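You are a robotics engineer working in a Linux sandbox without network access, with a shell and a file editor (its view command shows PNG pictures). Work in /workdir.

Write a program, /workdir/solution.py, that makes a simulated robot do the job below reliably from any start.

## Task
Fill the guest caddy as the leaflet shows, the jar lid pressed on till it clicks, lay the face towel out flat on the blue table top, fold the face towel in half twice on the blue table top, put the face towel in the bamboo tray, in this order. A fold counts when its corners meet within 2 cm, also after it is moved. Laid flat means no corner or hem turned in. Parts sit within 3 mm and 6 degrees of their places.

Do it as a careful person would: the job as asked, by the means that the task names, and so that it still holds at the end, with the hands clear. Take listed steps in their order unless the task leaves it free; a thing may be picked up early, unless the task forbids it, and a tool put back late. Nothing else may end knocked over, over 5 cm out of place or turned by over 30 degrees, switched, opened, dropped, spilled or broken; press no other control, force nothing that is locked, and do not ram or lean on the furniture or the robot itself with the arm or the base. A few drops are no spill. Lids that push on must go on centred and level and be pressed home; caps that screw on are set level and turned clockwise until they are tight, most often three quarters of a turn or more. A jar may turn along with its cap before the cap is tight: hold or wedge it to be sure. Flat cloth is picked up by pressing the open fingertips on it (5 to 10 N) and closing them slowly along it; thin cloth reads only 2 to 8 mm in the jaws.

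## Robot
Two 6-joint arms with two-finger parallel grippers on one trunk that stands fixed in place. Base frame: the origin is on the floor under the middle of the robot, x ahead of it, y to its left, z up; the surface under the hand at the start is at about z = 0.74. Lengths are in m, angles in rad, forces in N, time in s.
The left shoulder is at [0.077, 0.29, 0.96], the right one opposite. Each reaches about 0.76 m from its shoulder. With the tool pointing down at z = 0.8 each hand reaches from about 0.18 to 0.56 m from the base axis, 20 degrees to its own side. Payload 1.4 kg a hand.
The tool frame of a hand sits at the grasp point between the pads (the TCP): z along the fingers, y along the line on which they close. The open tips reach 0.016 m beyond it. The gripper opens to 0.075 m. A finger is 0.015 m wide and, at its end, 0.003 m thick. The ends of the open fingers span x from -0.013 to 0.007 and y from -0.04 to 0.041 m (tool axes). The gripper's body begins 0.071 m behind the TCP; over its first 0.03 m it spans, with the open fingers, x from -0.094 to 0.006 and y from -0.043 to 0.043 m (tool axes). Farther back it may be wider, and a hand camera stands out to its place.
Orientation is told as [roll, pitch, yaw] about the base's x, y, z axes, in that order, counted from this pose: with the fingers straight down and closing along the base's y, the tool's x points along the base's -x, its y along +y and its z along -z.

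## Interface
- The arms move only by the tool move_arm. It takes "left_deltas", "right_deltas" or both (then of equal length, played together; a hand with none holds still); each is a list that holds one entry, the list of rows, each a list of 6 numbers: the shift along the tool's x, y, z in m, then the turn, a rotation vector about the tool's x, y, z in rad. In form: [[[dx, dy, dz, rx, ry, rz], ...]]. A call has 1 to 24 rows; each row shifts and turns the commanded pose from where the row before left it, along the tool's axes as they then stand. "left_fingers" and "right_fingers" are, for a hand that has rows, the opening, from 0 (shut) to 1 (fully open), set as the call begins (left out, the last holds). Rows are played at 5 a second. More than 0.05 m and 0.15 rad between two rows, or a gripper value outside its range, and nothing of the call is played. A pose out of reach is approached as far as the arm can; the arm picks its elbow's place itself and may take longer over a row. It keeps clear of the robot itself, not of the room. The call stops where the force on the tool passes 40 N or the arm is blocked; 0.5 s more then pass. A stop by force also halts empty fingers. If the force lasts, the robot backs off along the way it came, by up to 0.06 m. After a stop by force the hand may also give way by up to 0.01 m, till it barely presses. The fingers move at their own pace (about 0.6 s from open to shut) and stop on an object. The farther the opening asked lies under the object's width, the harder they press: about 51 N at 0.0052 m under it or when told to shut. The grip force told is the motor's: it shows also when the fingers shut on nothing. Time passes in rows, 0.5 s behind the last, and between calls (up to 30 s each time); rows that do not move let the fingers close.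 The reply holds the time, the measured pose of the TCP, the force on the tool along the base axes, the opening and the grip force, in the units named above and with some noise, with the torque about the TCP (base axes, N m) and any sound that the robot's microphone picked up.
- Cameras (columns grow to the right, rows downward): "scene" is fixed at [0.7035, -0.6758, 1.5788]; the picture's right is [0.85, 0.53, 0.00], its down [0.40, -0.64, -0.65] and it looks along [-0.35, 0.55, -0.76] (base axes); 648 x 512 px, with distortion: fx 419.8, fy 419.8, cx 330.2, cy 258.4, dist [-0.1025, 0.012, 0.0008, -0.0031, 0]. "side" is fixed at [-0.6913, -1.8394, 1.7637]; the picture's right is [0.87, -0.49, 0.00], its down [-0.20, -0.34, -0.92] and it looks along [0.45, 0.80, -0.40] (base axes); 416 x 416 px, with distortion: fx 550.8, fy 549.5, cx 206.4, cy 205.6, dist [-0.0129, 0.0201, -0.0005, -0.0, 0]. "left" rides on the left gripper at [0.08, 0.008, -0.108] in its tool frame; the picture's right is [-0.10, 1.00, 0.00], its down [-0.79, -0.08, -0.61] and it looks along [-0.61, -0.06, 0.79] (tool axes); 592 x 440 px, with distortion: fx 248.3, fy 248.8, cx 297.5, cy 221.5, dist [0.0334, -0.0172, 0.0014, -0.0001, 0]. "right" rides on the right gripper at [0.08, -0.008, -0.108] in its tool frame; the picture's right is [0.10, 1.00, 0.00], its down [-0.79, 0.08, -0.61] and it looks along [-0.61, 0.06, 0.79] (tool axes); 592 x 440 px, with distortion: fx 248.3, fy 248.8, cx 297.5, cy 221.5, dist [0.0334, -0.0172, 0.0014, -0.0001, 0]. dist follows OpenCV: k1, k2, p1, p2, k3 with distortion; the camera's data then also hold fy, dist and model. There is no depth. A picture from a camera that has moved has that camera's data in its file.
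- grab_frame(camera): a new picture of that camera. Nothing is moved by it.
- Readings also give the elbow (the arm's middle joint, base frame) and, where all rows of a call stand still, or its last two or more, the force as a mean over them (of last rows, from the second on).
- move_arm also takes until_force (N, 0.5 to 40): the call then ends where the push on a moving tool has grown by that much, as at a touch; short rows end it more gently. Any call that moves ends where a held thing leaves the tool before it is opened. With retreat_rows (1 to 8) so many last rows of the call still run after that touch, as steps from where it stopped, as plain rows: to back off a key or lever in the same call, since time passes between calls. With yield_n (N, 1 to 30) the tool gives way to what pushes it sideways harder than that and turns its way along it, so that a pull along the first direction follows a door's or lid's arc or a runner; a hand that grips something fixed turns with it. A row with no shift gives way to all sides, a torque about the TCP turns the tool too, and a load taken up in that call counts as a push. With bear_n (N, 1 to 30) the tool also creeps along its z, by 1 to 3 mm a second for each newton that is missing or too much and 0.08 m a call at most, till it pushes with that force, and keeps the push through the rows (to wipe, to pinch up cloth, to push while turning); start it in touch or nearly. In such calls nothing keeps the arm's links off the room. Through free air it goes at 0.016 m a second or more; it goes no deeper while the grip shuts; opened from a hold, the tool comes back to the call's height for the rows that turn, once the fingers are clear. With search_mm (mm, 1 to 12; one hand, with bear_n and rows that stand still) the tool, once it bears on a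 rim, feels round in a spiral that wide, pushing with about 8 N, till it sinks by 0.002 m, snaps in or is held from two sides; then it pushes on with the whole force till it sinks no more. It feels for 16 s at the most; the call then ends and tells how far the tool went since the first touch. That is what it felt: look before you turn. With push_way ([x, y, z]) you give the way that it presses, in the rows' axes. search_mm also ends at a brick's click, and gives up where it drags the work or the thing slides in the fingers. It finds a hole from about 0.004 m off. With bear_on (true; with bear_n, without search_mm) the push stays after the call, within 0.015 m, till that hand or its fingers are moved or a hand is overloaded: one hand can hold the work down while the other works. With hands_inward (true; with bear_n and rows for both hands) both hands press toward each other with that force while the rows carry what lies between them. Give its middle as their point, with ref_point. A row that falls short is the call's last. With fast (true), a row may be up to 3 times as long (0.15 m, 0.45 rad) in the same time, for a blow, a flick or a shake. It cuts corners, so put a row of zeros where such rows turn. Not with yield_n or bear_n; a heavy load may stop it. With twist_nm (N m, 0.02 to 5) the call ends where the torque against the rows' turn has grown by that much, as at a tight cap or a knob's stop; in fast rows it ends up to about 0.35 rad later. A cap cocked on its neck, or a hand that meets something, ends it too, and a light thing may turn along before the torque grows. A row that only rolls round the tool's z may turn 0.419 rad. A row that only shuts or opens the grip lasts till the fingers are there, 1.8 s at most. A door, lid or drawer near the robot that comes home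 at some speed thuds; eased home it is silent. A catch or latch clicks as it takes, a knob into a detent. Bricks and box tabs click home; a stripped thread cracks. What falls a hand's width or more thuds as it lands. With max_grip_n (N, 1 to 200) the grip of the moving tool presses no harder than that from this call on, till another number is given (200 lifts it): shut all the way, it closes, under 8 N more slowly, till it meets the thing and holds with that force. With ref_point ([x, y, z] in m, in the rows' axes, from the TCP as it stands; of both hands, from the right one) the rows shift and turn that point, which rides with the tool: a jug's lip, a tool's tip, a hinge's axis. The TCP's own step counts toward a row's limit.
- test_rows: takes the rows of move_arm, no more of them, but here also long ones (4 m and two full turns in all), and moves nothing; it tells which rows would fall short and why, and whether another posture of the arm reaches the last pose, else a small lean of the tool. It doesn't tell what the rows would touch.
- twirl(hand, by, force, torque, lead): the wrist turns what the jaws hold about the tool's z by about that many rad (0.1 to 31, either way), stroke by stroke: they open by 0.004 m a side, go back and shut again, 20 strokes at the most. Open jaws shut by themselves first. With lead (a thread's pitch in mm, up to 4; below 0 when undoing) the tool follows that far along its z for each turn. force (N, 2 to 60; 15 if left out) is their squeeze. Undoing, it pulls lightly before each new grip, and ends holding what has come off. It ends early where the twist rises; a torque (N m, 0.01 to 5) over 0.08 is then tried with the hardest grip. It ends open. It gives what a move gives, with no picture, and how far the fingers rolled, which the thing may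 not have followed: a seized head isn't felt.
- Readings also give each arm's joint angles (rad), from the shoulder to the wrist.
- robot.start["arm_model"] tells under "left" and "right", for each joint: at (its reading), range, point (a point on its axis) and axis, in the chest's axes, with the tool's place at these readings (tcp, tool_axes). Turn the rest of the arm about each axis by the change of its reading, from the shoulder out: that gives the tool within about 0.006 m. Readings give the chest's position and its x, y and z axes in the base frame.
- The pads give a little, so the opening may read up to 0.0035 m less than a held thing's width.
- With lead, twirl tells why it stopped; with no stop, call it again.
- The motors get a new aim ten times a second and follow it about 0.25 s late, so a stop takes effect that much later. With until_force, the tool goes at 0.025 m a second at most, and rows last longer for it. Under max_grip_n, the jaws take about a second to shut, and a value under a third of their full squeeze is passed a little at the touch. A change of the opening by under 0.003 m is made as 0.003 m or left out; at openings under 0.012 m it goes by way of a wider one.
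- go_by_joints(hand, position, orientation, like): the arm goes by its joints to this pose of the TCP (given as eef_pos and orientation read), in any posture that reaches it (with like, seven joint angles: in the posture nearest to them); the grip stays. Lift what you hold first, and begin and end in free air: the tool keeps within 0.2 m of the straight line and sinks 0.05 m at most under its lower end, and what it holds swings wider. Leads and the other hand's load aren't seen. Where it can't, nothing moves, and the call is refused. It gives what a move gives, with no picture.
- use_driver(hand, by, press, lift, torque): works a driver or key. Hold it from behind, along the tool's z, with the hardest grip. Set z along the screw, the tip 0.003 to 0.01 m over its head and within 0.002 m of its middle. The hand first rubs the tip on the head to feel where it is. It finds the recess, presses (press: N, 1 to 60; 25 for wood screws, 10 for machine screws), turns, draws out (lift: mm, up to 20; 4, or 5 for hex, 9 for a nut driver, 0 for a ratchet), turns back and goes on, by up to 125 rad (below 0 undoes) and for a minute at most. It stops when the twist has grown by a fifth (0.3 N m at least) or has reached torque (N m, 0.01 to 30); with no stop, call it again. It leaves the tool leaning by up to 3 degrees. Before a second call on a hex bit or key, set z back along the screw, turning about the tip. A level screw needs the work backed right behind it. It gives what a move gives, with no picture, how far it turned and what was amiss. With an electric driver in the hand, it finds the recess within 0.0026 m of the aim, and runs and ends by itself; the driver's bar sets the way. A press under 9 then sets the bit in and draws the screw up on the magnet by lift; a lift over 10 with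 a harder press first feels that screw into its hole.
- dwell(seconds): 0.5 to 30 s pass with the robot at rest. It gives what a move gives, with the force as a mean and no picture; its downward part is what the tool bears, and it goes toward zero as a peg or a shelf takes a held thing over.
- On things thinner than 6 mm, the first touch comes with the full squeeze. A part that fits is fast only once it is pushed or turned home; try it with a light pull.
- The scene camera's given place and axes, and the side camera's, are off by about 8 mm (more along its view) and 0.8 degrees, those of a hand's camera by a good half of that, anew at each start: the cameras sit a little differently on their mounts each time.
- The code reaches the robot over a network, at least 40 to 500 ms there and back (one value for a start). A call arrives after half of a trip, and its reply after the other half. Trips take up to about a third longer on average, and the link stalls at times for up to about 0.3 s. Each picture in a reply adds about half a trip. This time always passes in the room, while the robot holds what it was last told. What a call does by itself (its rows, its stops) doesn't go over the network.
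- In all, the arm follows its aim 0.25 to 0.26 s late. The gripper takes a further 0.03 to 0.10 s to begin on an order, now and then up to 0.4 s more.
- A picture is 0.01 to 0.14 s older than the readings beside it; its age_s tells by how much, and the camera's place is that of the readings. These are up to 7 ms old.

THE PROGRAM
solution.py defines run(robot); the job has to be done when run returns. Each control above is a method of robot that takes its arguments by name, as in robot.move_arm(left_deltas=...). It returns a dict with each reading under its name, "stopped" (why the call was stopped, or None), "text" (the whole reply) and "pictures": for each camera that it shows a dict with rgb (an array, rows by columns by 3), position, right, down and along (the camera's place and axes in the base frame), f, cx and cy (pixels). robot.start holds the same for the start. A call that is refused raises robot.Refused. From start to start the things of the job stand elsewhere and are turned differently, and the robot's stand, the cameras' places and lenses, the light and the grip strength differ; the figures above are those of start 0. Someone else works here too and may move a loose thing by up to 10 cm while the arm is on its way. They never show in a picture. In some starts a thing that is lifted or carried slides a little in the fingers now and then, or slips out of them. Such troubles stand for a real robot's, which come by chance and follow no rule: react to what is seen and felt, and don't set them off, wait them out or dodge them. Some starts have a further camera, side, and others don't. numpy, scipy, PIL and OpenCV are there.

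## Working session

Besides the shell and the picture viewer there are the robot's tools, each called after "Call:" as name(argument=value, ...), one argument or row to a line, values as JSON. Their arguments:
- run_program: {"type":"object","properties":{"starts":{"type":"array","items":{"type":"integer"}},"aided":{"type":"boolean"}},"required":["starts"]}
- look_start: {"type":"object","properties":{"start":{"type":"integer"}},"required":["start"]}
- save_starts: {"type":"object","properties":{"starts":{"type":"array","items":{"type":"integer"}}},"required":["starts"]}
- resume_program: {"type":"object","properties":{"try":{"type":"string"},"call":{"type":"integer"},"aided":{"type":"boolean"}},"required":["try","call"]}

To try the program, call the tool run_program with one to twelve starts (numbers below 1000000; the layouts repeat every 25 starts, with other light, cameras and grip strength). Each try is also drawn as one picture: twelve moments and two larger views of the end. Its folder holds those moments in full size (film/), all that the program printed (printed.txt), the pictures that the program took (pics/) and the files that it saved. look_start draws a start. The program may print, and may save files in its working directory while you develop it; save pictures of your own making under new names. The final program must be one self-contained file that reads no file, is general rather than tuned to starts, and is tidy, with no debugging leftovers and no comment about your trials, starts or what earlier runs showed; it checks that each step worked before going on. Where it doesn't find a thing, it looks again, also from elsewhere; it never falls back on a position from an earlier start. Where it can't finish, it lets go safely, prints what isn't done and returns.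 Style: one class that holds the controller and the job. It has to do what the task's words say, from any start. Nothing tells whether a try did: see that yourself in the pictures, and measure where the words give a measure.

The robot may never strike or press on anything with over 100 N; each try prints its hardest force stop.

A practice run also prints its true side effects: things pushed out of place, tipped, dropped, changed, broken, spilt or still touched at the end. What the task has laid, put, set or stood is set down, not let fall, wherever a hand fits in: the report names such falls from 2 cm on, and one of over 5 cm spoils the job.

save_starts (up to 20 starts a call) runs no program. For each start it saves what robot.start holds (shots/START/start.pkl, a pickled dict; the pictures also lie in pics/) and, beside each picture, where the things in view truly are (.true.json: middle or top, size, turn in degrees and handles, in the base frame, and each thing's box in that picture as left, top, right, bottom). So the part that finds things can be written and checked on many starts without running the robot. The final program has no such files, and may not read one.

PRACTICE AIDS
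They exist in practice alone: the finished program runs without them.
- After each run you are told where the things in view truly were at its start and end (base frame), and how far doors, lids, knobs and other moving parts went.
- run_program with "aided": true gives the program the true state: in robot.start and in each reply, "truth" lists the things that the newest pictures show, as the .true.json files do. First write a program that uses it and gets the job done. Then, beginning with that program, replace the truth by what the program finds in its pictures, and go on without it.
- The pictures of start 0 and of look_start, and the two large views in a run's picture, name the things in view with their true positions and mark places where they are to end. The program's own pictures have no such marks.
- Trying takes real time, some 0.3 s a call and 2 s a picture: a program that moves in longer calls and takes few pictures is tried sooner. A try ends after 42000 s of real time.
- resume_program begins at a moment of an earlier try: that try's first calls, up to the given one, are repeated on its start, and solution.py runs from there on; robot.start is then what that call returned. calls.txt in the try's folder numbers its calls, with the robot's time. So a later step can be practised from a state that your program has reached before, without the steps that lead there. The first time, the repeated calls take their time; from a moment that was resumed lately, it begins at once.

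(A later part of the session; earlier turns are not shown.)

```bash
cd /workdir/dev; cat t_dry.py t_lab.py; cat ../src/37_body.py
```

```text
from t_flip import *
import traceback
def dry(J):
    "perfect kinematic tracking; notes leans and gaps"
    J.reading=dict(J.reading); J.notes=[]; J.gap=1; J.rows_n=0
    def play(aims,fingers=None,**o):
        for i in range(len(next(iter(aims.values())))):
            for h,a in aims.items(): J.aims[h]=np.array(a[i])
            J.gap=min(J.gap,arms_gap(J.arms,J.aims,.03)); J.rows_n+=1
        for h in aims:
            q=J.aims[h]; p,ax=forward(J.arms[h],q)[:2]
            J.reading[h+'_eef_pos']=p; J.reading[h+'_orientation']=Rotation.from_matrix(ax@DOWN).as_euler('xyz')
            full=np.array(J.reading[h+'_joint angles'],float); full[J.arms[h].used]=q; J.reading[h+'_joint angles']=full
        for h,w in (fingers or {}).items(): J.reading[h+'_opening']=max(w,.004)
    J.play=play; J.holds_cloth=lambda *a:True; J.look=lambda h:Record(landmarks=['tray','caddy']); J.give=lambda h,q,f:np.zeros(6)
    al=J.aloft
    def aloft(h,tips,atts):
        r=al(h,tips,atts); lean=max(norm(rotvec(a@tool_axes(*t).T)) for (p,a),t in zip(r,atts))
        bad=sum(not J.reaches(h,p,opening=.01) for p in r)
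        if lean>.05 or bad: J.notes.append('%s%d:%.1f%s'%(h[0],J.step,lean,'!%d'%bad if bad else ''))
        J.step+=1; return r
    J.aloft=aloft
    lp=J.let_slip
    def ls(o,*a): J.notes.append("[%s]"%" ".join("%.2f"%J.attitude(h)[2] for h in o)); return lp(o,*a)
    J.let_slip=ls
    sp=J.spot
    def spot(h,*a,**k):
        r=sp(h,*a,**k); J.notes.append('%s p%s'%(h[0],r and r.attitude[1])); return r
    J.spot=spot
import lib
LAG[:]=0
square_corner=lambda v,c,z=0:c.xy
GuestCaddyJob.scoop.__globals__['square_corner']=square_corner
if __name__=='__main__':
  for s in [int(a) for a in sys.argv[1:]] or [1,2,3,5,7,12,14,17,18,19,21,22]:
    J=full_job(s); dry(J); sq=J.towel_place(); pts=sq; print(s,'front %.3f'%J.table_front,'near',sq[0],sq[1])
    for f in (J.fold_once,J.fold_again,J.put_in_tray):
        J.notes=[];J.step=0;J.gap=1;J.rows_n=0;t0=time.time()
        try: pts=f(pts,sq); pts=np.roll(pts,-np.argmin(pts@[1,-1]),0)
        except Trouble as e: J.notes.append('TROUBLE %s'%e)
        print('   ',f.__name__[:9],' '.join(J.notes),'gap %.3f rows %d cpu %.1f'%(J.gap,J.rows_n,time.time()-t0))
        if 'TROUBLE' in ''.join(J.notes): break
        J.park('left','right')
# dry run of lab trial functions
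from t_dry import *
import inspect
G=GuestCaddyJob.scoop.__globals__; _T=[0,0]; STEP=['',0]
def im(v): return (np.asarray(v) * 1000).round().astype(int).tolist()
def jaws(J): return [4.,8.]
def tapped(f): pass
exec(open(sys.argv[1]).read())
for s in (1,6,15):
    J=full_job(s); dry(J); J.robot=Record(grab_frame=lambda camera:None); sq=J.towel_place()
    half=GuestCaddyJob.fold_once.__get__(J); GuestCaddyJob.pinch=_pinch; J.step=0; half=J.fold_once(sq,sq); print(s,J.notes)
    tw=lambda J:np.array([at(half[i],.743) for i in (3,2,2,3)]); rng=np.random.default_rng(s); J.park('left','right')
    for k in range(4): J.notes=[]; J.rows_n=0; f2_trial(J,np.arange(4),draw(rng,2),True); print(J.notes,J.rows_n)
    left=frame(tw(J))[0]; tw=lambda J:np.array([at(half[2],.743)]*4)
    for k in range(3): J.notes=[]; J.rows_n=0; tray_trial(J,np.arange(4),draw(rng,4),True,left); print(J.notes,J.rows_n)


# ---------------------------------------------------------------------------- keeping clear

TIP = np.array([0.001, 0.0, 0.016])   # middle of the fingers' ends, in the tool frame
PAD = np.array([-0.002, 0.0, 0.016])  # where the pads take a part, at their ends


def block(x, y, z, step=0.018):
    """Points all over a box, given by its ranges."""
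    lines = [np.linspace(low, high, int((high - low) / step) + 2) for low, high in (x, y, z)]
    return np.array(list(product(*lines)))


HAND_BODY = np.vstack([
    block((-0.094, 0.007), (-0.046, 0.046), (-0.1, -0.06)),
    block((-0.076, -0.012), (-0.032, 0.032), (-0.22, -0.1), 0.03),
    block((-0.022, 0.022), (-0.03, 0.03), (-0.025, 0.0), 0.015) @ rot([0.0, 0.66, 0.0])
    + [0.08, 0.0, -0.108],
    block((0.0, 0.055), (-0.012, 0.012), (-0.145, -0.115))])
# Cuts through a finger: z, how far its front stands out along -x, and its thickness.
FINGER_CUTS = [(0.016, 0.006, 0.003), (0.008, 0.014, 0.0045), (-0.004, 0.026, 0.007),
               (-0.014, 0.037, 0.011), (-0.024, 0.048, 0.015), (-0.035, 0.062, 0.025),
               (-0.045, 0.075, 0.035), (-0.06, 0.094, 0.035)]
FINGER = np.vstack([block((-front, 0.008), (0.0, thick), (z, z), 0.01)
                    for z, front, thick in FINGER_CUTS])


def hand_points(p, axes, opening):
    finger = FINGER + [0.0, opening / 2, 0.0]
    return np.vstack([HAND_BODY, finger, finger * [1, -1, 1]]) @ axes.T + p


def hand_mask(view, opening):
    """Where the view's own hand hides the room."""
    canvas, level = np.zeros_like(view.dark), FINGER[:, 2]
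    pieces = [FINGER[(level <= low[0]) & (level >= high[0])] + [0.0, opening / 2, 0.0]
              for low, high in zip(FINGER_CUTS, FINGER_CUTS[1:])]
    draw_bodies(canvas, view, pieces + [piece * [1, -1, 1] for piece in pieces]
                + [block((-0.094, 0.007), (-0.075, 0.075), (-0.1, -0.06), 0.2)],
                view.tcp, view.tool)
    thick = cv2.morphologyEx(view.dark, cv2.MORPH_OPEN, np.ones((25, 25), np.uint8))
    thick[:len(thick) // 2] = 0
    return (cv2.dilate(canvas, np.ones((13, 13), np.uint8)) & view.dark
            | cv2.erode(canvas, np.ones((9, 9), np.uint8)) | thick)


def solid(p, axes, size, corner=0.0):
    """A box with rounded upright edges; p is the middle of its foot, size as for a shape."""
    return Record(middle=p + axes[:, 2] * size[2] / 2, axes=axes, corner=corner,
                  half=np.array([size[0] - corner, size[1] - corner, size[2] / 2]))


def solid_of(name, thing):
    size = SHAPES[name].size
    return solid(thing.p, thing.axes, size, 0.0 if SHAPES[name].period else size[0])


def gaps(points, solids):
    """The least distance from the points to each of the solids; below zero inside it."""
    least = []
    for box in solids:
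        out = np.abs((points - box.middle) @ box.axes) - box.half
        aside = norm(np.maximum(out[:, :2], 0)) + np.minimum(out[:, :2].max(1), 0) - box.corner
        out = np.column_stack([aside, out[:, 2]])
        least.append((norm(np.maximum(out, 0)) + np.minimum(out.max(1), 0)).min())
    return np.array(least or [np.inf])


def body_gap(arm, q, opening):
    """The gap between a hand and the robot's stand, its trunk and its own upper arm."""
    p, axes, joints, _ = forward(arm, q)
    upper = resampled(np.vstack([joints[0] - 0.05 * UP, joints[:3]]), 0.02, closed=False)[0]
    return min(cdist(HAND_BODY @ axes.T + p, upper).min() - 0.055,
               gaps(hand_points(p, axes, opening), [STAND, TRUNK]).min())


def arms_gap(arms, angles, opening):
    """The gap between the two arms at these joint angles."""
    balls = []
    for hand in HANDS:
        p, axes, joints, _ = forward(arms[hand], angles[hand])
        links, points = resampled(joints[1:], 0.025, closed=False)[0], hand_points(p, axes, opening)
        balls.append((np.vstack([links, points]),
                      np.repeat([0.057, 0.01], [len(links), len(points)])))
    (left, left_radii), (right, right_radii) = balls
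    return (cdist(left, right) - left_radii[:, None] - right_radii).min()


STAND = solid(np.array([0.0, 0.0, 0.77]), np.eye(3), (0.166, 0.465, 0.102))
TOP = solid(np.array([0.5, 0.0, TABLE - 0.1]), np.eye(3), (0.5, 1.0, 0.1))
TRUNK = solid(np.array([0.0, 0.0, 0.81]), np.eye(3), (0.065, 0.065, 0.8))


def leaflet_solid(ends, table):
    """The leaflet, which leans back from a lower edge of which this much was seen.  It may go on
    from either end, to its full width or as far as the map does not show bare table."""
    length, way = norm(ends[1] - ends[0]), unit(ends[1] - ends[0])
    more = np.arange(0.0, max(0.42 - length, 0.0) + 0.005, 0.005)[:, None]
    for i, outward in enumerate((-way, way)):
        x, y = ((ends[i] + more * outward - 0.02 * turned_left(way) - PLAN[0, 0]) / 0.001).T
        bare = map_coordinates(cv2.blur(table, (15, 15)), [x, y], order=0) > 0.6
        ends[i] += more[np.argmax(bare) if bare.any() else -1] * outward
    axes = yawed(heading(way) - np.pi / 2) @ rot([0.0, 0.63, 0.0])
    return solid(at(ends.mean(0), TABLE) + 0.03 * axes[:, 0], axes,
                 (0.03, norm(ends[1] - ends[0]) / 2 + 0.005, 0.33))


def tip_at(tip, axes):
    """The pose that puts the fingers' ends at a place."""
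    return tip - axes @ TIP, axes


def raised(pose, height):
    return pose[0] + height * UP, pose[1]


def pose_of(spot):
    return tip_at(spot.tip, tool_axes(*spot.attitude))


def plan_cost(plan):
    return sum(option.cost for option in plan.values())
```

```bash
cd /workdir/dev; ./lg.sh 054 'TROUBLE in|STOP|LAY|STEP|see_towel|near (left|right)' 200 165 | head -70
```

```text
== 165
[22 41] see_towel neat [] seen 1.00 area 0.0317 [[270,25],[341,-93],[513,-59],[485,122]] sides [137,175,184,236] missing [13,15,23,7] misfit 25 hems [0.5,4.1,6.2]
[22 41] LAY {'left': ([297,30],[0.27,0.0],[0.01,0.0]),'right': ([470,-74],[0.36,0.15],[-1.56,0.0])}
[24 48] near left [284,39] [1,0]
[25 48] near right [491,-77] [5,4]
[35 67] STOP stopped in row 17 (right hand): the held thing left the tool; the commanded pose is now the measured one
[36 67] STEP down 
[51 101] see_towel neat [] seen 1.00 area 0.0528 [[301,109],[362,-201],[612,-73],[404,116]] sides [316,281,281,104] missing [4,23,32,2] misfit 27 hems [3.1]
[51 101] STEP tug (0.36,)
[54 109] STEP down 
[66 133] see_towel neat [] seen 1.00 area 0.0528 [[300,109],[362,-201],[612,-73],[404,116]] sides [316,281,281,104] missing [4,24,32,1] misfit 26 hems [3.3]
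[66 133] STEP tug (0.36,)
[68 141] near right [566,-3] [-9,5]
[77 164] STEP down 
[92 201] see_towel neat [] seen 1.00 area 0.0225 [[339,-33],[277,-177],[534,-93],[400,25]] sides [157,270,178,84] missing [6,36,32,14] misfit 17 hems [5.7,7.0,9.5]
[92 201] STEP tug (0.36,)
[94 208] near right [510,-107] [7,0]
[102 222] STEP down 
[117 260] see_towel neat [] seen 1.00 area 0.0339 [[262,3],[275,-229],[470,-66],[367,74]] sides [232,254,174,126] missing [11,36,5,13] misfit 16 hems [1.7,4.9,6.8]
[117 260] STEP tug (0.05,'left')
[120 272] near left [276,24] [0,0]
[128 288] STEP down 
[143 323] see_towel neat [] seen 1.00 area 0.0334 [[275,78],[259,-147],[482,-21],[364,130]] sides [225,257,191,103] missing [7,29,12,15] misfit 19 hems [2.3,3.5,7.5]
[143 323] LAY {'left': ([299,86],[0.12,0.0],[0.01,0.0]),'right': ([306,-118],[-0.17,0.0],[-1.56,0.0])}
[145 332] near left [286,86] [0,-11]
[146 332] near right [336,-144] [21,-12]
[148 334] near left [286,86] [0,0]
[149 334] near right [331,-141] [-5,3]
[160 353] STEP down 
[173 383] see_towel neat [] seen 1.00 area 0.0354 [[277,101],[254,-160],[476,-15],[378,124]] sides [262,265,169,104] missing [4,25,7,4] misfit 19 hems [2.2,5.6,6.5]
[173 383] LAY {'left': ([293,89],[0.02,0.0],[0.01,0.0]),'right': ([286,-133],[2.27,0.0],[1.59,0.0])}
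[175 392] near left [287,96] [5,-4]
[176 392] near right [282,-144] [-2,6]
[198 448] see_towel neat [] seen 1.00 area 0.0450 [[280,92],[291,-182],[542,-22],[347,135]] sides [275,298,251,80] missing [2,19,1,1] misfit 16 hems [1.8,3.3,3.7]
[198 448] LAY {'left': ([348,119],[-1.03,0.0],[-1.59,0.0]),'right': ([526,-29],[0.97,0.45],[-0.01,0.0])}
[201 456] STEP down 
[214 486] see_towel neat [] seen 1.00 area 0.0449 [[278,93],[291,-183],[540,-22],[347,135]] sides [275,297,249,80] missing [3,20,2,0] misfit 16 hems [2.0,3.9,4.0]
[214 486] LAY {'left': ([289,84],[-1.25,0.0],[-1.59,0.0]),'right': ([364,-132],[0.38,0.0],[-1.56,0.0])}
[216 494] near left [278,88] [5,-3]
[217 494] near right [383,-137] [3,1]
[227 509] near right [380,-153] [-3,-16]
[229 510] near right [381,-154] [1,-1]
[253 568] see_towel neat [] seen 1.00 area 0.0598 [[303,118],[331,-198],[577,-64],[409,185]] sides [317,280,300,126] missing [3,3,11,6] misfit 21 hems [0.1,2.8,3.2]
[253 568] LAY {'left': ([403,163],[-1.06,0.0],[-1.59,0.0]),'right': ([550,-59],[0.51,0.45],[-0.01,0.0])}
[255 575] near left [404,181] [-4,1]
[256 575] near right [571,-57] [4,6]
[282 642] see_towel neat [] seen 1.00 area 0.0848 [[281,106],[251,-172],[547,-204],[573,90]] sides [280,298,295,292] missing [2,1,5,4] misfit 6 hems [0.0,0.1,0.2]
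[282 642] LAY {'left': ([290,96],[-1.78,0.0],[-1.59,0.0]),'right': ([261,-159],[-1.69,-0.2],[-1.56,0.0])}
[285 654] near left [277,102] [-3,-8]
[286 654] near right [251,-171] [3,-2]
[314 719] see_towel neat [] seen 1.00 area 0.0842 [[297,111],[301,-184],[588,-176],[578,120]] sides [295,287,296,281] missing [1,1,6,4] misfit 8 hems [0.0,0.1,0.1]
[314 719] LAY {'left': ([562,107],[-1.48,0.15],[-1.59,0.0]),'right': ([571,-161],[0.02,0.3],[-0.01,0.0])}
[316 728] near left [582,119] [10,-1]
[319 730] near right [597,-171] [14,1]
[322 735] STOP stopped in row 3 (left hand): the force on the tool passed its limit at 40 N (the readings are from after the stop); the commanded pose is now the measured one
[327 745] STOP stopped in row 3 (left hand): the held thing left the tool; the commanded pose is now the measured one
[331 749] near left [593,107] [11,-12]
[333 750] near left [596,106] [3,-1]
[333 750] TROUBLE in move the left hand cannot reach [0.581 0.09  0.8  ]
[334 750] STEP down 
```

```bash
cd /workdir/dev; cat > t_looks.py <<'E'
# t_looks.py cols RUN:from:to ... : the towel as each see_towel saw it
from lib import *
import re
ims=[]; cols=int(sys.argv[1]); Z=float(os.environ.get('S',.7))
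for arg in sys.argv[2:]:
    r,lo,hi=arg.split(':'); r=r.replace('_','_start'); L=open(f'/workdir/runs/{r}/log.txt').read().split('\n'); D=run_log(r); S=states(r); a=0
    for l in L:
        m=re.match(r'\[(\d+) \d+\] (\S+)',l)
        if not m: continue
        if m[2].endswith('.end') or m[2] in('find','check_seated'): a=int(m[1])
        if m[2]=='see_towel':
            b=int(m[1]); views=[]
            if int(lo)<=b<=int(hi):
                for k in sorted(S):
                    if a<k<=b:
                        J=job_at(D,S,k); n=k
                        while n+1<=b and n+1 not in S and D['calls'][n][1].get('camera')==D['calls'][k-1][1].get('camera'): n+=1
                        h=D['calls'][k-1][1]['camera']; J.robot.r=min((D['calls'][j-1][2] for j in range(k,n+1)),key=lambda rr:glare(make_view(rr['pictures'][h]))); views.append(J.look(h))
                cl=cloth_outline(views); o=draw_cloth(views,cl,towel_truth(J.robot.r))[:440,:440]
                ims.append(cv2.putText(cv2.resize(o,None,fx=Z,fy=Z),'%s@%d'%(arg.split(':')[0],b),(5,15),0,.5,(0,0,255),2))
            a=b
while len(ims)%cols: ims.append(ims[0]*0)
cv2.imwrite('/workdir/view/a.png',np.vstack([np.hstack(ims[i:i+cols]) for i in range(0,len(ims),cols)]))
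E
python t_looks.py 5 054_165:0:200 053_144:330:600 053_130:565:630
```

```text
(no output)
```

View /workdir/view/a.png

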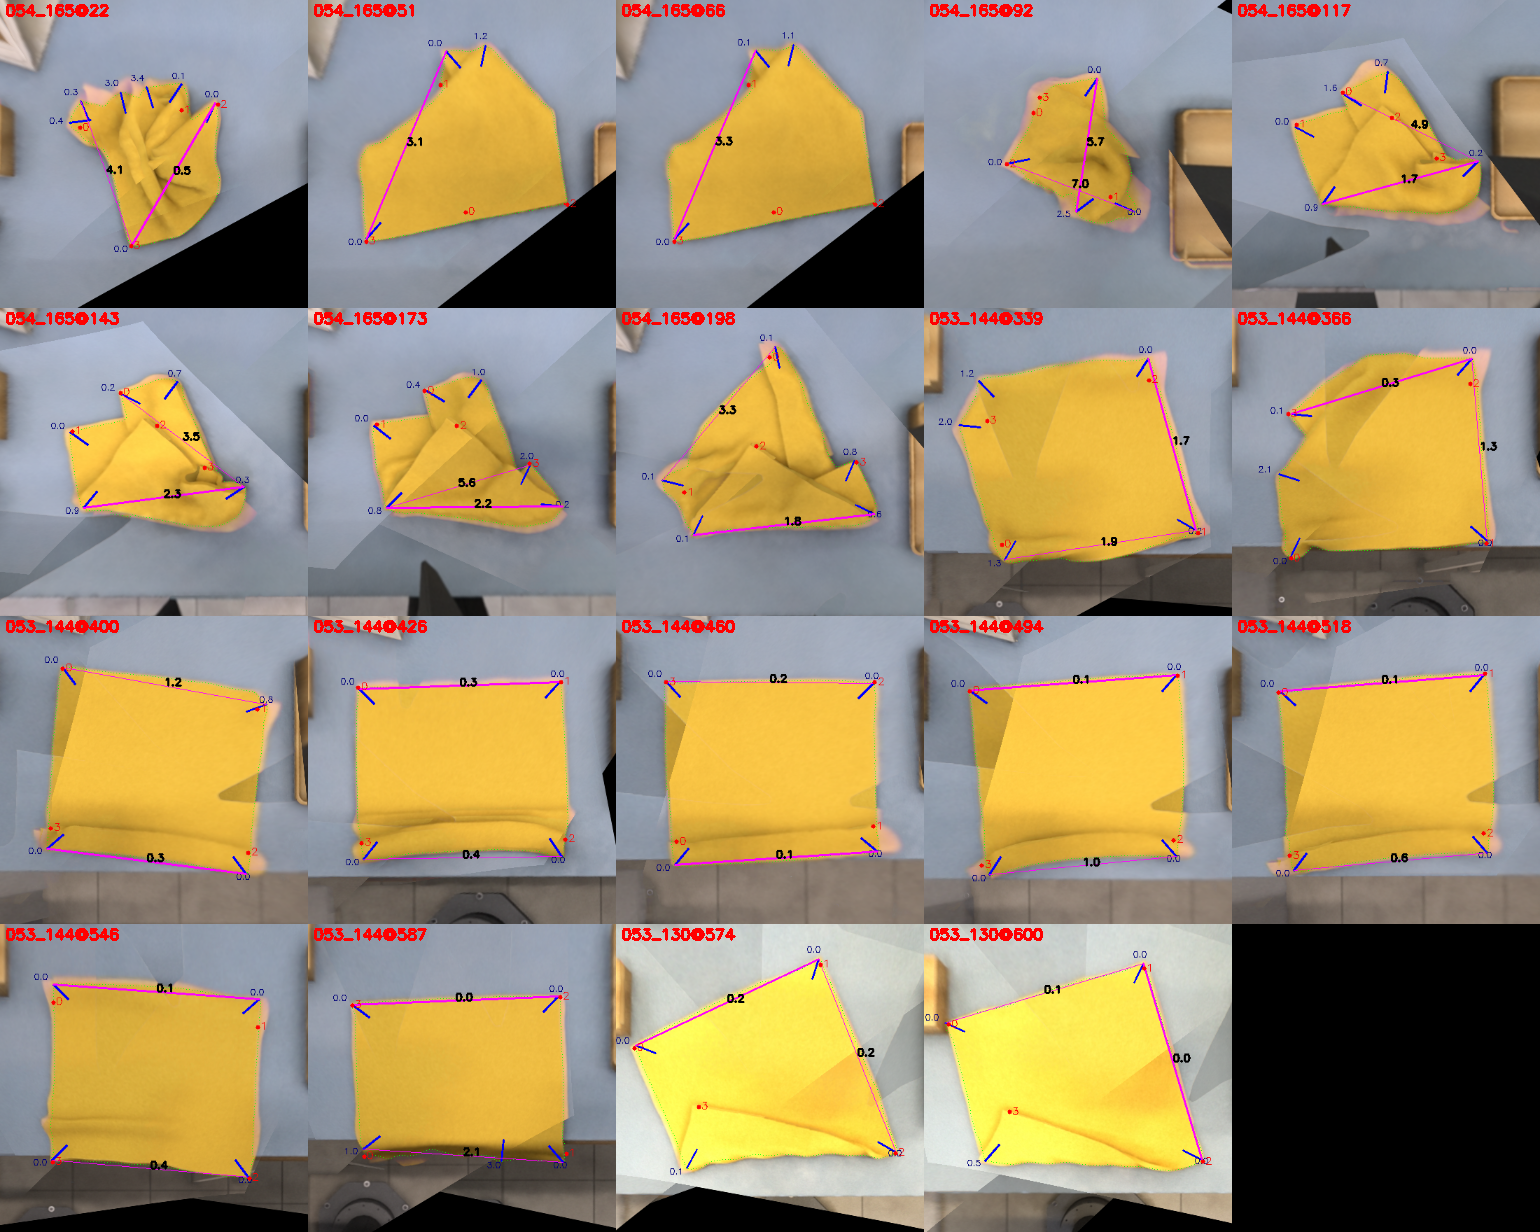

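```bash
cd /workdir/dev; ./lg.sh 053 'LAY|lay\.(p1|end)|STEP tug' 190 144 | sed -n '13,50p'; ./lg.sh 053 'LAY|lay\.(p1|end)' 190 130 | tail -9
```

```text
[310 672] LAY {'left': ([466,-122],[-0.29,0.6],[0.01,0.0]),'right': ([325,-351],[1.44,0.0],[1.59,0.0])}
[323 698] lay.p1 [[475,-148,742],[322,-337,777],[370,-173,743],[648,-152,754]] open 0.5 near [108,171,108,173] wide 375 [7.7,3.4] [[466,-123,758],[323,-331,760]]
[329 717] lay.end [[315,-76,743],[332,-356,763],[550,-286,743],[492,-55,744]] open 0.88 near [178,229,229,178] wide 341 [29.8,29.5] []
[339 740] LAY {'left': ([308,-89],[-1.33,0.0],[-1.59,0.0]),'right': ([344,-339],[0.24,0.0],[-0.01,0.0])}
[350 767] lay.p1 [[312,-94,755],[336,-340,775],[554,-285,743],[486,-50,743]] open 0.82 near [179,225,225,179] wide 326 [5.8,3.6] [[312,-91,759],[346,-337,757]]
[356 786] lay.end [[288,-66,742],[309,-345,751],[537,-322,743],[494,-62,743]] open 0.82 near [206,229,229,206] wide 357 [29.5,30.5] []
[366 813] LAY {'left': ([492,-83],[-0.9,0.45],[-1.59,0.0]),'right': ([560,-313],[1.66,0.0],[1.59,0.0])}
[384 847] lay.p1 [[285,-66,734],[327,-353,751],[544,-311,764],[483,-73,755]] open 0.78 near [198,221,221,198] wide 357 [3.1,5.5] [[491,-81,758],[546,-317,755]]
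[390 865] lay.end [[597,-85,743],[539,-363,743],[334,-350,749],[369,-68,764]] open 0.88 near [229,205,205,229] wide 373 [29.8,30.5] []
[400 893] LAY {'left': ([350,-76],[-1.64,0.0],[-1.59,0.0]),'right': ([317,-337],[1.42,0.0],[1.59,0.0])}
[410 919] lay.p1 [[583,-81,743],[540,-364,743],[318,-348,758],[354,-67,767]] open 0.83 near [229,223,223,229] wide 376 [4.6,5.0] [[351,-75,756],[318,-338,760]]
[416 945] lay.end [[576,-54,743],[584,-344,743],[359,-350,749],[354,-59,749]] open 0.83 near [222,225,225,222] wide 367 [30.5,29.8] []
[426 971] LAY {'left': ([561,-68],[0.02,0.7],[0.01,0.0]),'right': ([570,-331],[1.65,0.0],[1.59,0.0])}
[444 1006] lay.p1 [[574,-79,764],[571,-334,754],[370,-354,749],[356,-59,749]] open 0.8 near [219,202,202,219] wide 349 [3.1,4.1] [[569,-78,761],[571,-329,756]]
[450 1025] lay.end [[331,-70,758],[353,-351,749],[559,-353,743],[559,-55,743]] open 0.88 near [228,206,206,228] wide 363 [30.0,29.8] []
[460 1053] LAY {'left': ([547,-67],[-0.04,0.6],[0.01,0.0]),'right': ([545,-340],[1.56,0.0],[1.59,0.0])}
[478 1093] lay.p1 [[344,-71,758],[359,-356,753],[548,-341,757],[542,-75,752]] open 0.81 near [198,190,190,198] wide 338 [3.1,4.6] [[549,-75,758],[549,-341,758]]
[484 1112] lay.end [[576,-51,743],[598,-348,743],[363,-342,749],[327,-68,766]] open 0.88 near [250,235,235,250] wide 390 [30.0,30.5] []
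[494 1139] STEP tug (0.05,'left')
[518 1192] LAY {'left': ([327,-78],[-1.44,0.0],[-1.59,0.0]),'right': ([350,-331],[-0.1,0.0],[-0.01,0.0])}
[530 1218] lay.p1 [[554,-39,743],[582,-335,743],[364,-330,776],[331,-65,791]] open 0.83 near [225,218,218,225] wide 369 [5.5,4.3] [[330,-76,759],[350,-331,759]]
[536 1244] lay.end [[525,-54,743],[490,-346,744],[274,-334,738],[297,-53,744]] open 0.84 near [228,216,216,228] wide 376 [30.2,30.2] []
[546 1268] LAY {'left': ([538,-67],[0.03,0.6],[0.01,0.0]),'right': ([517,-336],[1.53,0.0],[1.59,0.0])}
[571 1313] lay.p1 [[525,-82,760],[514,-341,751],[289,-347,745],[294,-51,744]] open 0.81 near [233,225,225,233] wide 364 [5.8,8.6] [[546,-83,765],[517,-334,759]]
[577 1336] lay.end [[304,-62,647],[289,-352,656],[510,-343,743],[498,-46,743]] open 0.73 near [195,221,221,195] wide 371 [30.5,30.5] []
[587 1360] LAY {'left': ([488,-60],[-1.46,0.45],[-1.59,0.0]),'right': ([498,-329],[1.6,0.0],[1.59,0.0])}
[597 1388] lay.p1 [[290,-48,669],[287,-343,668],[494,-335,760],[486,-55,755]] open 0.73 near [196,207,207,196] wide 352 [3.8,2.9] [[489,-64,760],[495,-332,755]]
[603 1406] lay.end [[592,-30,743],[624,-327,743],[327,-346,743],[300,-59,746]] open 1.0 near [293,298,288,288] wide 420 [30.2,29.5] []
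[532 1095] LAY {'left': ([450,42],[-0.38,0.0],[0.01,0.0]),'right': ([366,-191],[1.41,0.0],[1.59,0.0])}
[557 1137] lay.p1 [[574,23,746],[521,-38,758],[356,-190,770],[508,18,796]] open 0.3 near [66,57,224,57] wide 305 [3.7,1.9] [[445,38,756],[373,-179,759]]
[564 1158] lay.end [[516,155,743],[635,-111,757],[366,-218,749],[432,63,751]] open 0.83 near [125,267,289,125] wide 402 [29.8,29.8] []
[574 1180] LAY {'left': ([359,72],[-1.3,0.0],[-1.59,0.0]),'right': ([375,-205],[1.84,0.0],[1.59,0.0])}
[584 1200] lay.p1 [[512,154,743],[618,-116,757],[380,-220,773],[413,60,751]] open 0.79 near [137,260,260,137] wide 397 [4.3,2.8] [[353,68,758],[376,-197,760]]
[590 1219] lay.end [[546,157,743],[626,-122,757],[350,-206,745],[421,70,753]] open 0.88 near [152,281,285,152] wide 413 [29.8,29.5] []
[600 1244] LAY {'left': ([364,93],[-1.51,0.0],[-1.59,0.0]),'right': ([360,-190],[1.9,0.0],[1.59,0.0])}
[610 1265] lay.p1 [[533,157,743],[608,-124,757],[364,-196,759],[405,68,753]] open 0.8 near [156,254,254,156] wide 391 [5.6,2.8] [[362,89,759],[362,-183,760]]
[616 1288] lay.end [[559,145,743],[628,-136,757],[349,-205,743],[417,66,752]] open 0.89 near [162,287,279,162] wide 408 [30.4,29.5] []
```

```bash
cd /workdir/dev; cat > t_lay2.py <<'E'
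# outcome of lays whose two hands held true corners of one hem, by twist and side of the towel
import re,glob,ast,sys,numpy as np
N=np.linalg.norm; rows=[]
for d in sorted(sum((glob.glob('/workdir/runs/%s_start*'%r) for r in sys.argv[1:]),[])):
    s=d.split('/')[-1].replace('start','')[1:]; P=None; c0=None
    for l in open(d+'/log.txt'):
        if '] LAY' in l: P=ast.literal_eval(l.split('LAY',1)[1].strip()); call=l[1:].split()[0]; p=None; before=o
        m=re.match(r'\[(\d+) \d+\] (\S+) (\[\[.*?\]\]) open (\S+) .*wide (\d+) \[(.*?)\] (.*)',l)
        if not m: continue
        c=np.array(ast.literal_eval(m[3]),float); o=float(m[4])
        if m[2]=='lay.p1':
            tips=np.array(ast.literal_eval(m[7]),float)
            if len(tips)==2:
                d2=N(tips[:,None,:2]-c[:,:2],axis=-1); p=d2.argmin(1); dist=d2.min(1); j=m[6]
        if m[2]=='lay.end' and P and p is not None and (p[0]-p[1])%2 and dist.max()<45:
            far=[(p[0]+(p[0]-p[1]))%4,(p[1]+(p[1]-p[0]))%4]; u=(c[p[0]]-c[p[1]])[:2]; yaw=np.arctan2(-u[0],u[1])
            rows.append('%.2f from %.2f %s@%s lay%d put %5.2f %5.2f take %5.2f %5.2f pitch %.2f %.2f d %2d %2d j%s len %d %d hem %d yaw %5.2f x %d %d z %s'%(o,before,s,call,int(s[3:])%25,P['left'][2][0],P['right'][2][0],P['left'][1][0],P['right'][1][0],P['left'][2][1],P['right'][2][1],*dist,j,N((c[p[0]]-c[far[0]])[:2]),N((c[p[1]]-c[far[1]])[:2]),N(u),yaw,c[p[0],0],c[p[1],0],(c[[*p,*far],2]-743).astype(int).tolist()))
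print('\n'.join(sorted(rows)))
E
python t_lay2.py 053 054 | cut -c1-200 > /tmp/l.txt; wc -l /tmp/l.txt; awk '$1<0.985' /tmp/l.txt
```

```text
111 /tmp/l.txt
0.17 from 0.35 54_165@22 lay15 put  0.01 -1.56 take  0.27  0.36 pitch 0.00 0.00 d  2  9 j2.7, 2.2 len 86 140 hem 116 yaw -0.43 x 465 417 z [314, 48, 80, 5]
0.54 from 0.31 53_126@21 lay1 put -1.59 -0.01 take -1.74  1.25 pitch 0.00 0.00 d 28 12 j3.6, 3.6 len 238 130 hem 273 yaw -0.17 x 325 279 z [12, 11, 0, 0]
0.55 from 0.31 54_176@21 lay1 put -1.59 -0.01 take -1.77  1.36 pitch 0.00 0.00 d 16 10 j4.2, 3.3 len 279 124 hem 268 yaw -0.07 x 309 290 z [0, 0, 0, 8]
0.60 from 0.31 54_226@21 lay1 put -1.59 -0.01 take -1.73  1.41 pitch 0.00 0.00 d 24  2 j3.1, 3.6 len 289 136 hem 268 yaw -0.07 x 313 293 z [0, 8, 0, 0]
0.64 from 0.35 53_132@171 lay7 put -1.59 -0.01 take -1.90  1.35 pitch 0.00 0.00 d 11 14 j4.1, 4.8 len 286 116 hem 274 yaw -0.05 x 282 267 z [7, 3, 1, 0]
0.69 from 0.42 53_128@167 lay3 put -1.79 -1.76 take -0.21 -0.55 pitch 0.00 -0.40 d 20 23 j2.5, 3.0 len 269 286 hem 257 yaw  1.10 x 345 574 z [26, 0, 5, 38]
0.69 from 0.49 54_190@297 lay15 put -1.59 -0.01 take -1.76 -0.69 pitch 0.00 0.00 d  3 13 j3.8, 2.9 len 291 217 hem 232 yaw -0.07 x 287 271 z [0, 11, 3, 5]
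0.71 from 0.49 53_140@331 lay15 put  0.01  1.59 take -0.32  1.72 pitch 0.00 0.00 d  4 41 j3.9, 2.9 len 295 146 hem 260 yaw  0.37 x 215 310 z [1, 0, 0, 17]
0.73 from 0.84 53_144@546 lay19 put  0.01  1.59 take  0.03  1.53 pitch 0.00 0.00 d 21  7 j5.8, 8.6 len 194 221 hem 290 yaw -0.05 x 304 289 z [-96, -87, 0, 0]
0.75 from 0.42 53_126@322 lay1 put  0.01  1.59 take -0.79  0.87 pitch 0.00 0.00 d 17 23 j2.7, 2.7 len 238 153 hem 282 yaw  0.13 x 295 333 z [21, 26, 1, 0]
0.80 from 0.49 53_131@46 lay6 put  0.01 -0.01 take -0.34  0.26 pitch -0.20 -0.20 d  5  4 j2.7, 4.6 len 255 244 hem 257 yaw -0.03 x 240 232 z [14, 28, 0, 0]
0.82 from 0.88 53_144@339 lay19 put -1.59 -0.01 take -1.33  0.24 pitch 0.00 0.00 d  3 10 j5.8, 3.6 len 206 229 hem 279 yaw  0.08 x 288 309 z [-1, 8, 0, 0]
0.83 from 0.58 53_132@411 lay7 put -1.59 -0.01 take -0.91  0.73 pitch 0.00 0.00 d 14 13 j6.9, 4.1 len 237 197 hem 285 yaw  0.04 x 291 301 z [21, 4, 0, 0]
0.83 from 0.74 53_128@225 lay3 put -1.79 -0.21 take -0.34  1.04 pitch 0.00 0.00 d 15 12 j2.7, 4.0 len 177 295 hem 282 yaw -0.53 x 343 201 z [8, 2, 0, 16]
0.83 from 0.88 53_144@400 lay19 put -1.59  1.59 take -1.64  1.42 pitch 0.00 0.00 d  8 10 j4.6, 5.0 len 222 225 hem 291 yaw  0.02 x 354 359 z [6, 6, 0, 0]
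0.84 from 0.49 53_126@175 lay1 put  0.01  1.59 take -1.01  0.73 pitch 0.00 0.00 d 13 11 j3.6, 3.8 len 186 234 hem 278 yaw  0.03 x 317 325 z [7, 31, 3, 0]
0.84 from 0.87 53_144@518 lay19 put -1.59 -0.01 take -1.44 -0.10 pitch 0.00 0.00 d 11 14 j5.5, 4.3 len 228 216 hem 281 yaw -0.08 x 297 274 z [1, -5, 0, 1]
0.86 from 0.33 53_143@165 lay18 put  0.01 -1.56 take  0.10  0.25 pitch 0.00 0.00 d  3  2 j3.0, 3.9 len 296 202 hem 268 yaw  0.10 x 275 301 z [9, 0, 0, 2]
0.86 from 0.96 53_143@229 lay18 put -1.59 -0.01 take  0.00  1.49 pitch 0.00 0.00 d  2  8 j2.9, 3.4 len 240 202 hem 277 yaw -0.12 x 328 296 z [35, 26, 1, 0]
0.88 from 0.53 53_144@310 lay19 put  0.01  1.59 take -0.29  1.44 pitch 0.00 0.00 d 26  6 j7.7, 3.4 len 178 228 hem 280 yaw  0.06 x 315 332 z [0, 20, 1, 0]
0.88 from 0.82 53_144@366 lay19 put -1.59  1.59 take -0.90  1.66 pitch 0.00 0.00 d 11  6 j3.1, 5.5 len 228 205 hem 284 yaw -0.12 x 369 334 z [21, 6, 0, 0]
0.88 from 0.83 53_144@426 lay19 put  0.01  1.59 take  0.02  1.65 pitch 0.00 0.00 d  5  5 j3.1, 4.1 len 228 206 hem 281 yaw  0.08 x 331 353 z [15, 6, 0, 0]
0.88 from 0.88 53_144@460 lay19 put  0.01  1.59 take -0.04  1.56 pitch 0.00 0.00 d  7  1 j3.1, 4.6 len 249 235 hem 276 yaw  0.13 x 327 363 z [23, 6, 0, 0]
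0.90 from 0.48 53_145@278 lay20 put -1.59 -1.56 take -1.62 -1.22 pitch 0.00 0.00 d 43  3 j4.4, 3.6 len 167 281 hem 263 yaw -0.26 x 363 296 z [9, 0, 0, 3]
0.92 from 0.54 53_126@46 lay1 put -1.59 -0.01 take -2.50 -0.10 pitch 0.00 0.00 d 12 15 j5.9, 3.8 len 246 294 hem 285 yaw -0.06 x 289 273 z [6, 4, 0, 0]
0.92 from 0.86 53_143@281 lay18 put -1.59  1.59 take -1.54  1.37 pitch 0.00 0.00 d 16 14 j6.0, 3.9 len 282 220 hem 286 yaw  0.27 x 268 343 z [0, 22, 0, 0]
0.94 from 0.31 54_151@18 lay1 put -1.59 -0.01 take -1.77  1.70 pitch 0.00 0.00 d 11 21 j3.4, 3.9 len 287 222 hem 247 yaw  0.00 x 301 302 z [0, 0, 0, 0]
0.94 from 0.48 54_226@319 lay1 put -1.59 -0.01 take -1.45 -0.06 pitch 0.00 0.00 d 13 12 j3.1, 2.9 len 285 285 hem 267 yaw -0.13 x 300 265 z [0, 12, 9, 0]
0.95 from 0.31 54_201@18 lay1 put -1.59 -0.01 take -1.73  1.52 pitch 0.00 0.00 d 13 16 j3.2, 4.2 len 294 268 hem 276 yaw -0.05 x 296 282 z [0, 11, 0, 0]
0.95 from 0.57 53_144@229 lay19 put -1.59 -0.01 take -0.81  0.65 pitch 0.00 0.00 d  0 13 j3.4, 4.3 len 287 256 hem 270 yaw -0.16 x 316 274 z [3, -59, 0, 0]
0.95 from 0.99 53_142@637 lay17 put -1.59 -0.01 take -1.53  0.13 pitch 0.00 0.00 d  8 15 j3.9, 2.8 len 290 268 hem 280 yaw -0.06 x 282 266 z [1, 5, 1, 0]
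0.96 from 0.48 53_145@418 lay20 put  0.01  1.59 take -1.27  0.67 pitch 0.00 0.00 d 24 25 j2.3, 3.4 len 294 275 hem 279 yaw  0.11 x 237 268 z [7, 0, 0, 0]
0.96 from 0.80 53_131@79 lay6 put  0.01  1.59 take -0.05  1.12 pitch -0.20 0.00 d  9 35 j2.7, 4.2 len 290 286 hem 273 yaw  0.04 x 230 242 z [10, 15, 0, 0]
0.96 from 0.86 53_143@192 lay18 put -1.59 -1.56 take -1.64 -0.70 pitch 0.00 0.00 d 18 17 j3.7, 4.4 len 291 252 hem 249 yaw  0.04 x 291 302 z [2, 0, 0, 0]
0.96 from 0.94 54_151@47 lay1 put -1.59 -0.01 take -1.55 -0.20 pitch 0.00 0.00 d  1  4 j2.6, 4.4 len 291 230 hem 269 yaw -0.06 x 291 276 z [0, 0, 0, 0]
0.96 from 0.95 53_142@662 lay17 put -1.59 -0.01 take -1.63 -0.19 pitch 0.00 0.00 d  6 10 j3.9, 3.1 len 291 266 hem 282 yaw -0.04 x 278 268 z [4, 0, 1, 0]
0.97 from 0.35 53_140@22 lay15 put  0.01 -1.56 take  0.24  0.27 pitch 0.00 0.00 d  6  7 j2.7, 3.4 len 293 259 hem 286 yaw  0.07 x 277 296 z [10, 18, 0, 0]
0.97 from 0.35 54_115@21 lay15 put  0.01 -1.56 take  0.23  0.34 pitch 0.00 0.00 d  4  9 j2.5, 2.5 len 291 277 hem 281 yaw  0.07 x 278 298 z [15, 20, 0, 0]
0.97 from 0.67 53_131@430 lay6 put -1.59 -0.01 take -0.14  0.84 pitch 0.00 -0.20 d 10 15 j3.8, 3.8 len 295 287 hem 270 yaw -0.23 x 231 169 z [11, 4, 0, 0]
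0.97 from 0.70 54_165@253 lay15 put -1.59 -0.01 take -1.06  0.51 pitch 0.00 0.00 d  7  5 j3.6, 3.5 len 289 293 hem 280 yaw -0.11 x 279 248 z [12, 2, 3, 0]
0.98 from 0.44 53_145@160 lay20 put  0.01  1.59 take -0.74  1.75 pitch 0.00 0.00 d  3 11 j2.5, 3.2 len 292 284 hem 284 yaw  0.03 x 278 286 z [5, 1, 0, 0]
0.98 from 0.46 54_181@175 lay6 put -1.59  1.59 take -1.26  1.79 pitch 0.00 0.00 d 11  6 j2.5, 3.1 len 295 280 hem 276 yaw  0.03 x 246 255 z [0, 17, 2, 0]
0.98 from 0.55 54_176@48 lay1 put -1.59 -0.01 take -0.27  0.81 pitch 0.00 0.00 d 12 15 j3.9, 3.9 len 295 278 hem 279 yaw -0.23 x 288 224 z [4, -16, 0, 11]
0.98 from 0.58 54_206@300 lay6 put  0.01  1.59 take -0.86 -0.20 pitch -0.20 0.00 d  4  8 j3.0, 3.9 len 293 287 hem 285 yaw -0.01 x 207 203 z [10, 2, 2, 0]
0.98 from 0.83 53_132@436 lay7 put  0.01  1.59 take -0.04  1.54 pitch 0.00 0.00 d  2  4 j3.0, 3.7 len 287 293 hem 269 yaw  0.10 x 239 267 z [8, 9, 0, 0]
0.98 from 0.96 53_142@691 lay17 put -1.59 -0.01 take -1.60 -0.13 pitch 0.00 0.00 d  2  8 j3.6, 3.9 len 292 283 hem 282 yaw -0.05 x 278 263 z [3, 0, 1, 0]
0.98 from 0.96 53_145@450 lay20 put -1.59 -0.01 take -1.54  0.13 pitch 0.00 0.00 d  3  7 j2.5, 2.5 len 288 291 hem 284 yaw  0.01 x 286 290 z [4, 0, 0, 0]
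0.98 from 0.98 54_181@205 lay6 put -1.59 -0.01 take -1.59 -0.23 pitch 0.00 -0.20 d  9  7 j2.5, 4.5 len 290 284 hem 279 yaw -0.10 x 255 228 z [7, 12, 2, 18]
```

```bash
cd /workdir/dev; S=1 python t_looks.py 4 053_143:372:400 052_101:300:330 052_122:280:310 053_130:500:510 053_142:519:530; cp ../view/a.png /tmp/b.png; S=.6 python t_full.py 4 053_143:396:394 052_101:322 052_122:306; python -c "
import cv2,numpy as np
a=cv2.imread('/tmp/b.png');b=cv2.imread('/workdir/view/a.png');b=cv2.resize(b,(a.shape[1],b.shape[0]*a.shape[1]//b.shape[1]));cv2.imwrite('/workdir/view/a.png',np.vstack([a,b]))"; grep -n "def colour_mask" -A32 ../src/30_vision.py; grep -n "COLOURS" -A14 ../src/20_shapes.py | head -50
```

```text
80:def colour_mask(view, colours):
81-    """How well each pixel agrees with one of the colours, from 0 to 1."""
82-    for colour in colours:
83-        if colour not in view.masks:
84-            red, blue, red_spread, blue_spread = COLOURS[colour]
85-            redder, bluer = view.red - red, view.blue - blue
86-            if colour in ("wood", "towel", "white"):
87-                # Channels at their limit make warm colours look greyer than they are.
88-                redder -= np.minimum(redder, 0.0) * (view.rgb[..., 0] > 248)
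89-                bluer -= np.clip(bluer, 0.0, 0.22) * (view.rgb[..., 1] > 250)
90-            far = (redder / red_spread) ** 2 + (bluer / blue_spread) ** 2
91-            view.masks[colour] = ((1 - view.dark) / (1 + far ** 3)).astype(np.float32)
92-    return np.maximum.reduce([view.masks[colour] for colour in colours])
93-
94-
95-def draw_bodies(canvas, view, bodies, p, axes, corner=(0, 0)):
96-    for body in bodies:
97-        hull = cv2.convexHull((project(view, body @ axes.T + p) - corner).astype(np.float32))
98-        cv2.fillConvexPoly(canvas, np.round(hull * 8).astype(np.int32), 1, shift=3)
99-
100-
101-def hidden_by(view, things, grow=3):
102-    """Mask of the hand and of the things, each given as (name, place, axes)."""
103-    canvas = view.own.copy()
104-    for name, p, axes in things:
105-        draw_bodies(canvas, view, SHAPES[name].bodies, p, axes)
106-    return cv2.dilate(canvas, np.ones((2 * grow + 1,) * 2, np.uint8))
107-
108-
109-def own_colours(view, name, p, axes, hidden):
110-    """Like colour_mask, for the colours that tell a thing near this pose from its surroundings."""
111-    canvas = np.zeros_like(hidden)
112-    draw_bodies(canvas, view, SHAPES[name].bodies, p, axes)
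6:COLOURS = {
7-    "table": (0.0, 0.0, 0.075, 0.075), "white": (0.125, -0.16, 0.09, 0.11),
8-    "wood": (0.3, -0.53, 0.17, 0.24), "towel": (0.32, -1.15, 0.25, 0.33),
9-    "pink": (0.45, -0.04, 0.19, 0.16), "purple": (0.35, 0.32, 0.21, 0.28),
10-    "teal": (-0.65, -0.07, 0.42, 0.18), "dark teal": (-1.05, -0.04, 0.35, 0.25),
11-    "green": (-0.28, -0.54, 0.22, 0.27),
12-}
13-
14-
15-def shape(colours, bodies, size, lines=(), period=None):
16-    """A thing as convex bodies (their corners), with edges that are bright on their left side.
17-
18-    size is half its length along x and y, and its height; period is the least turn that
19-    leaves it looking the same, or None for a round thing.
20-    """
```

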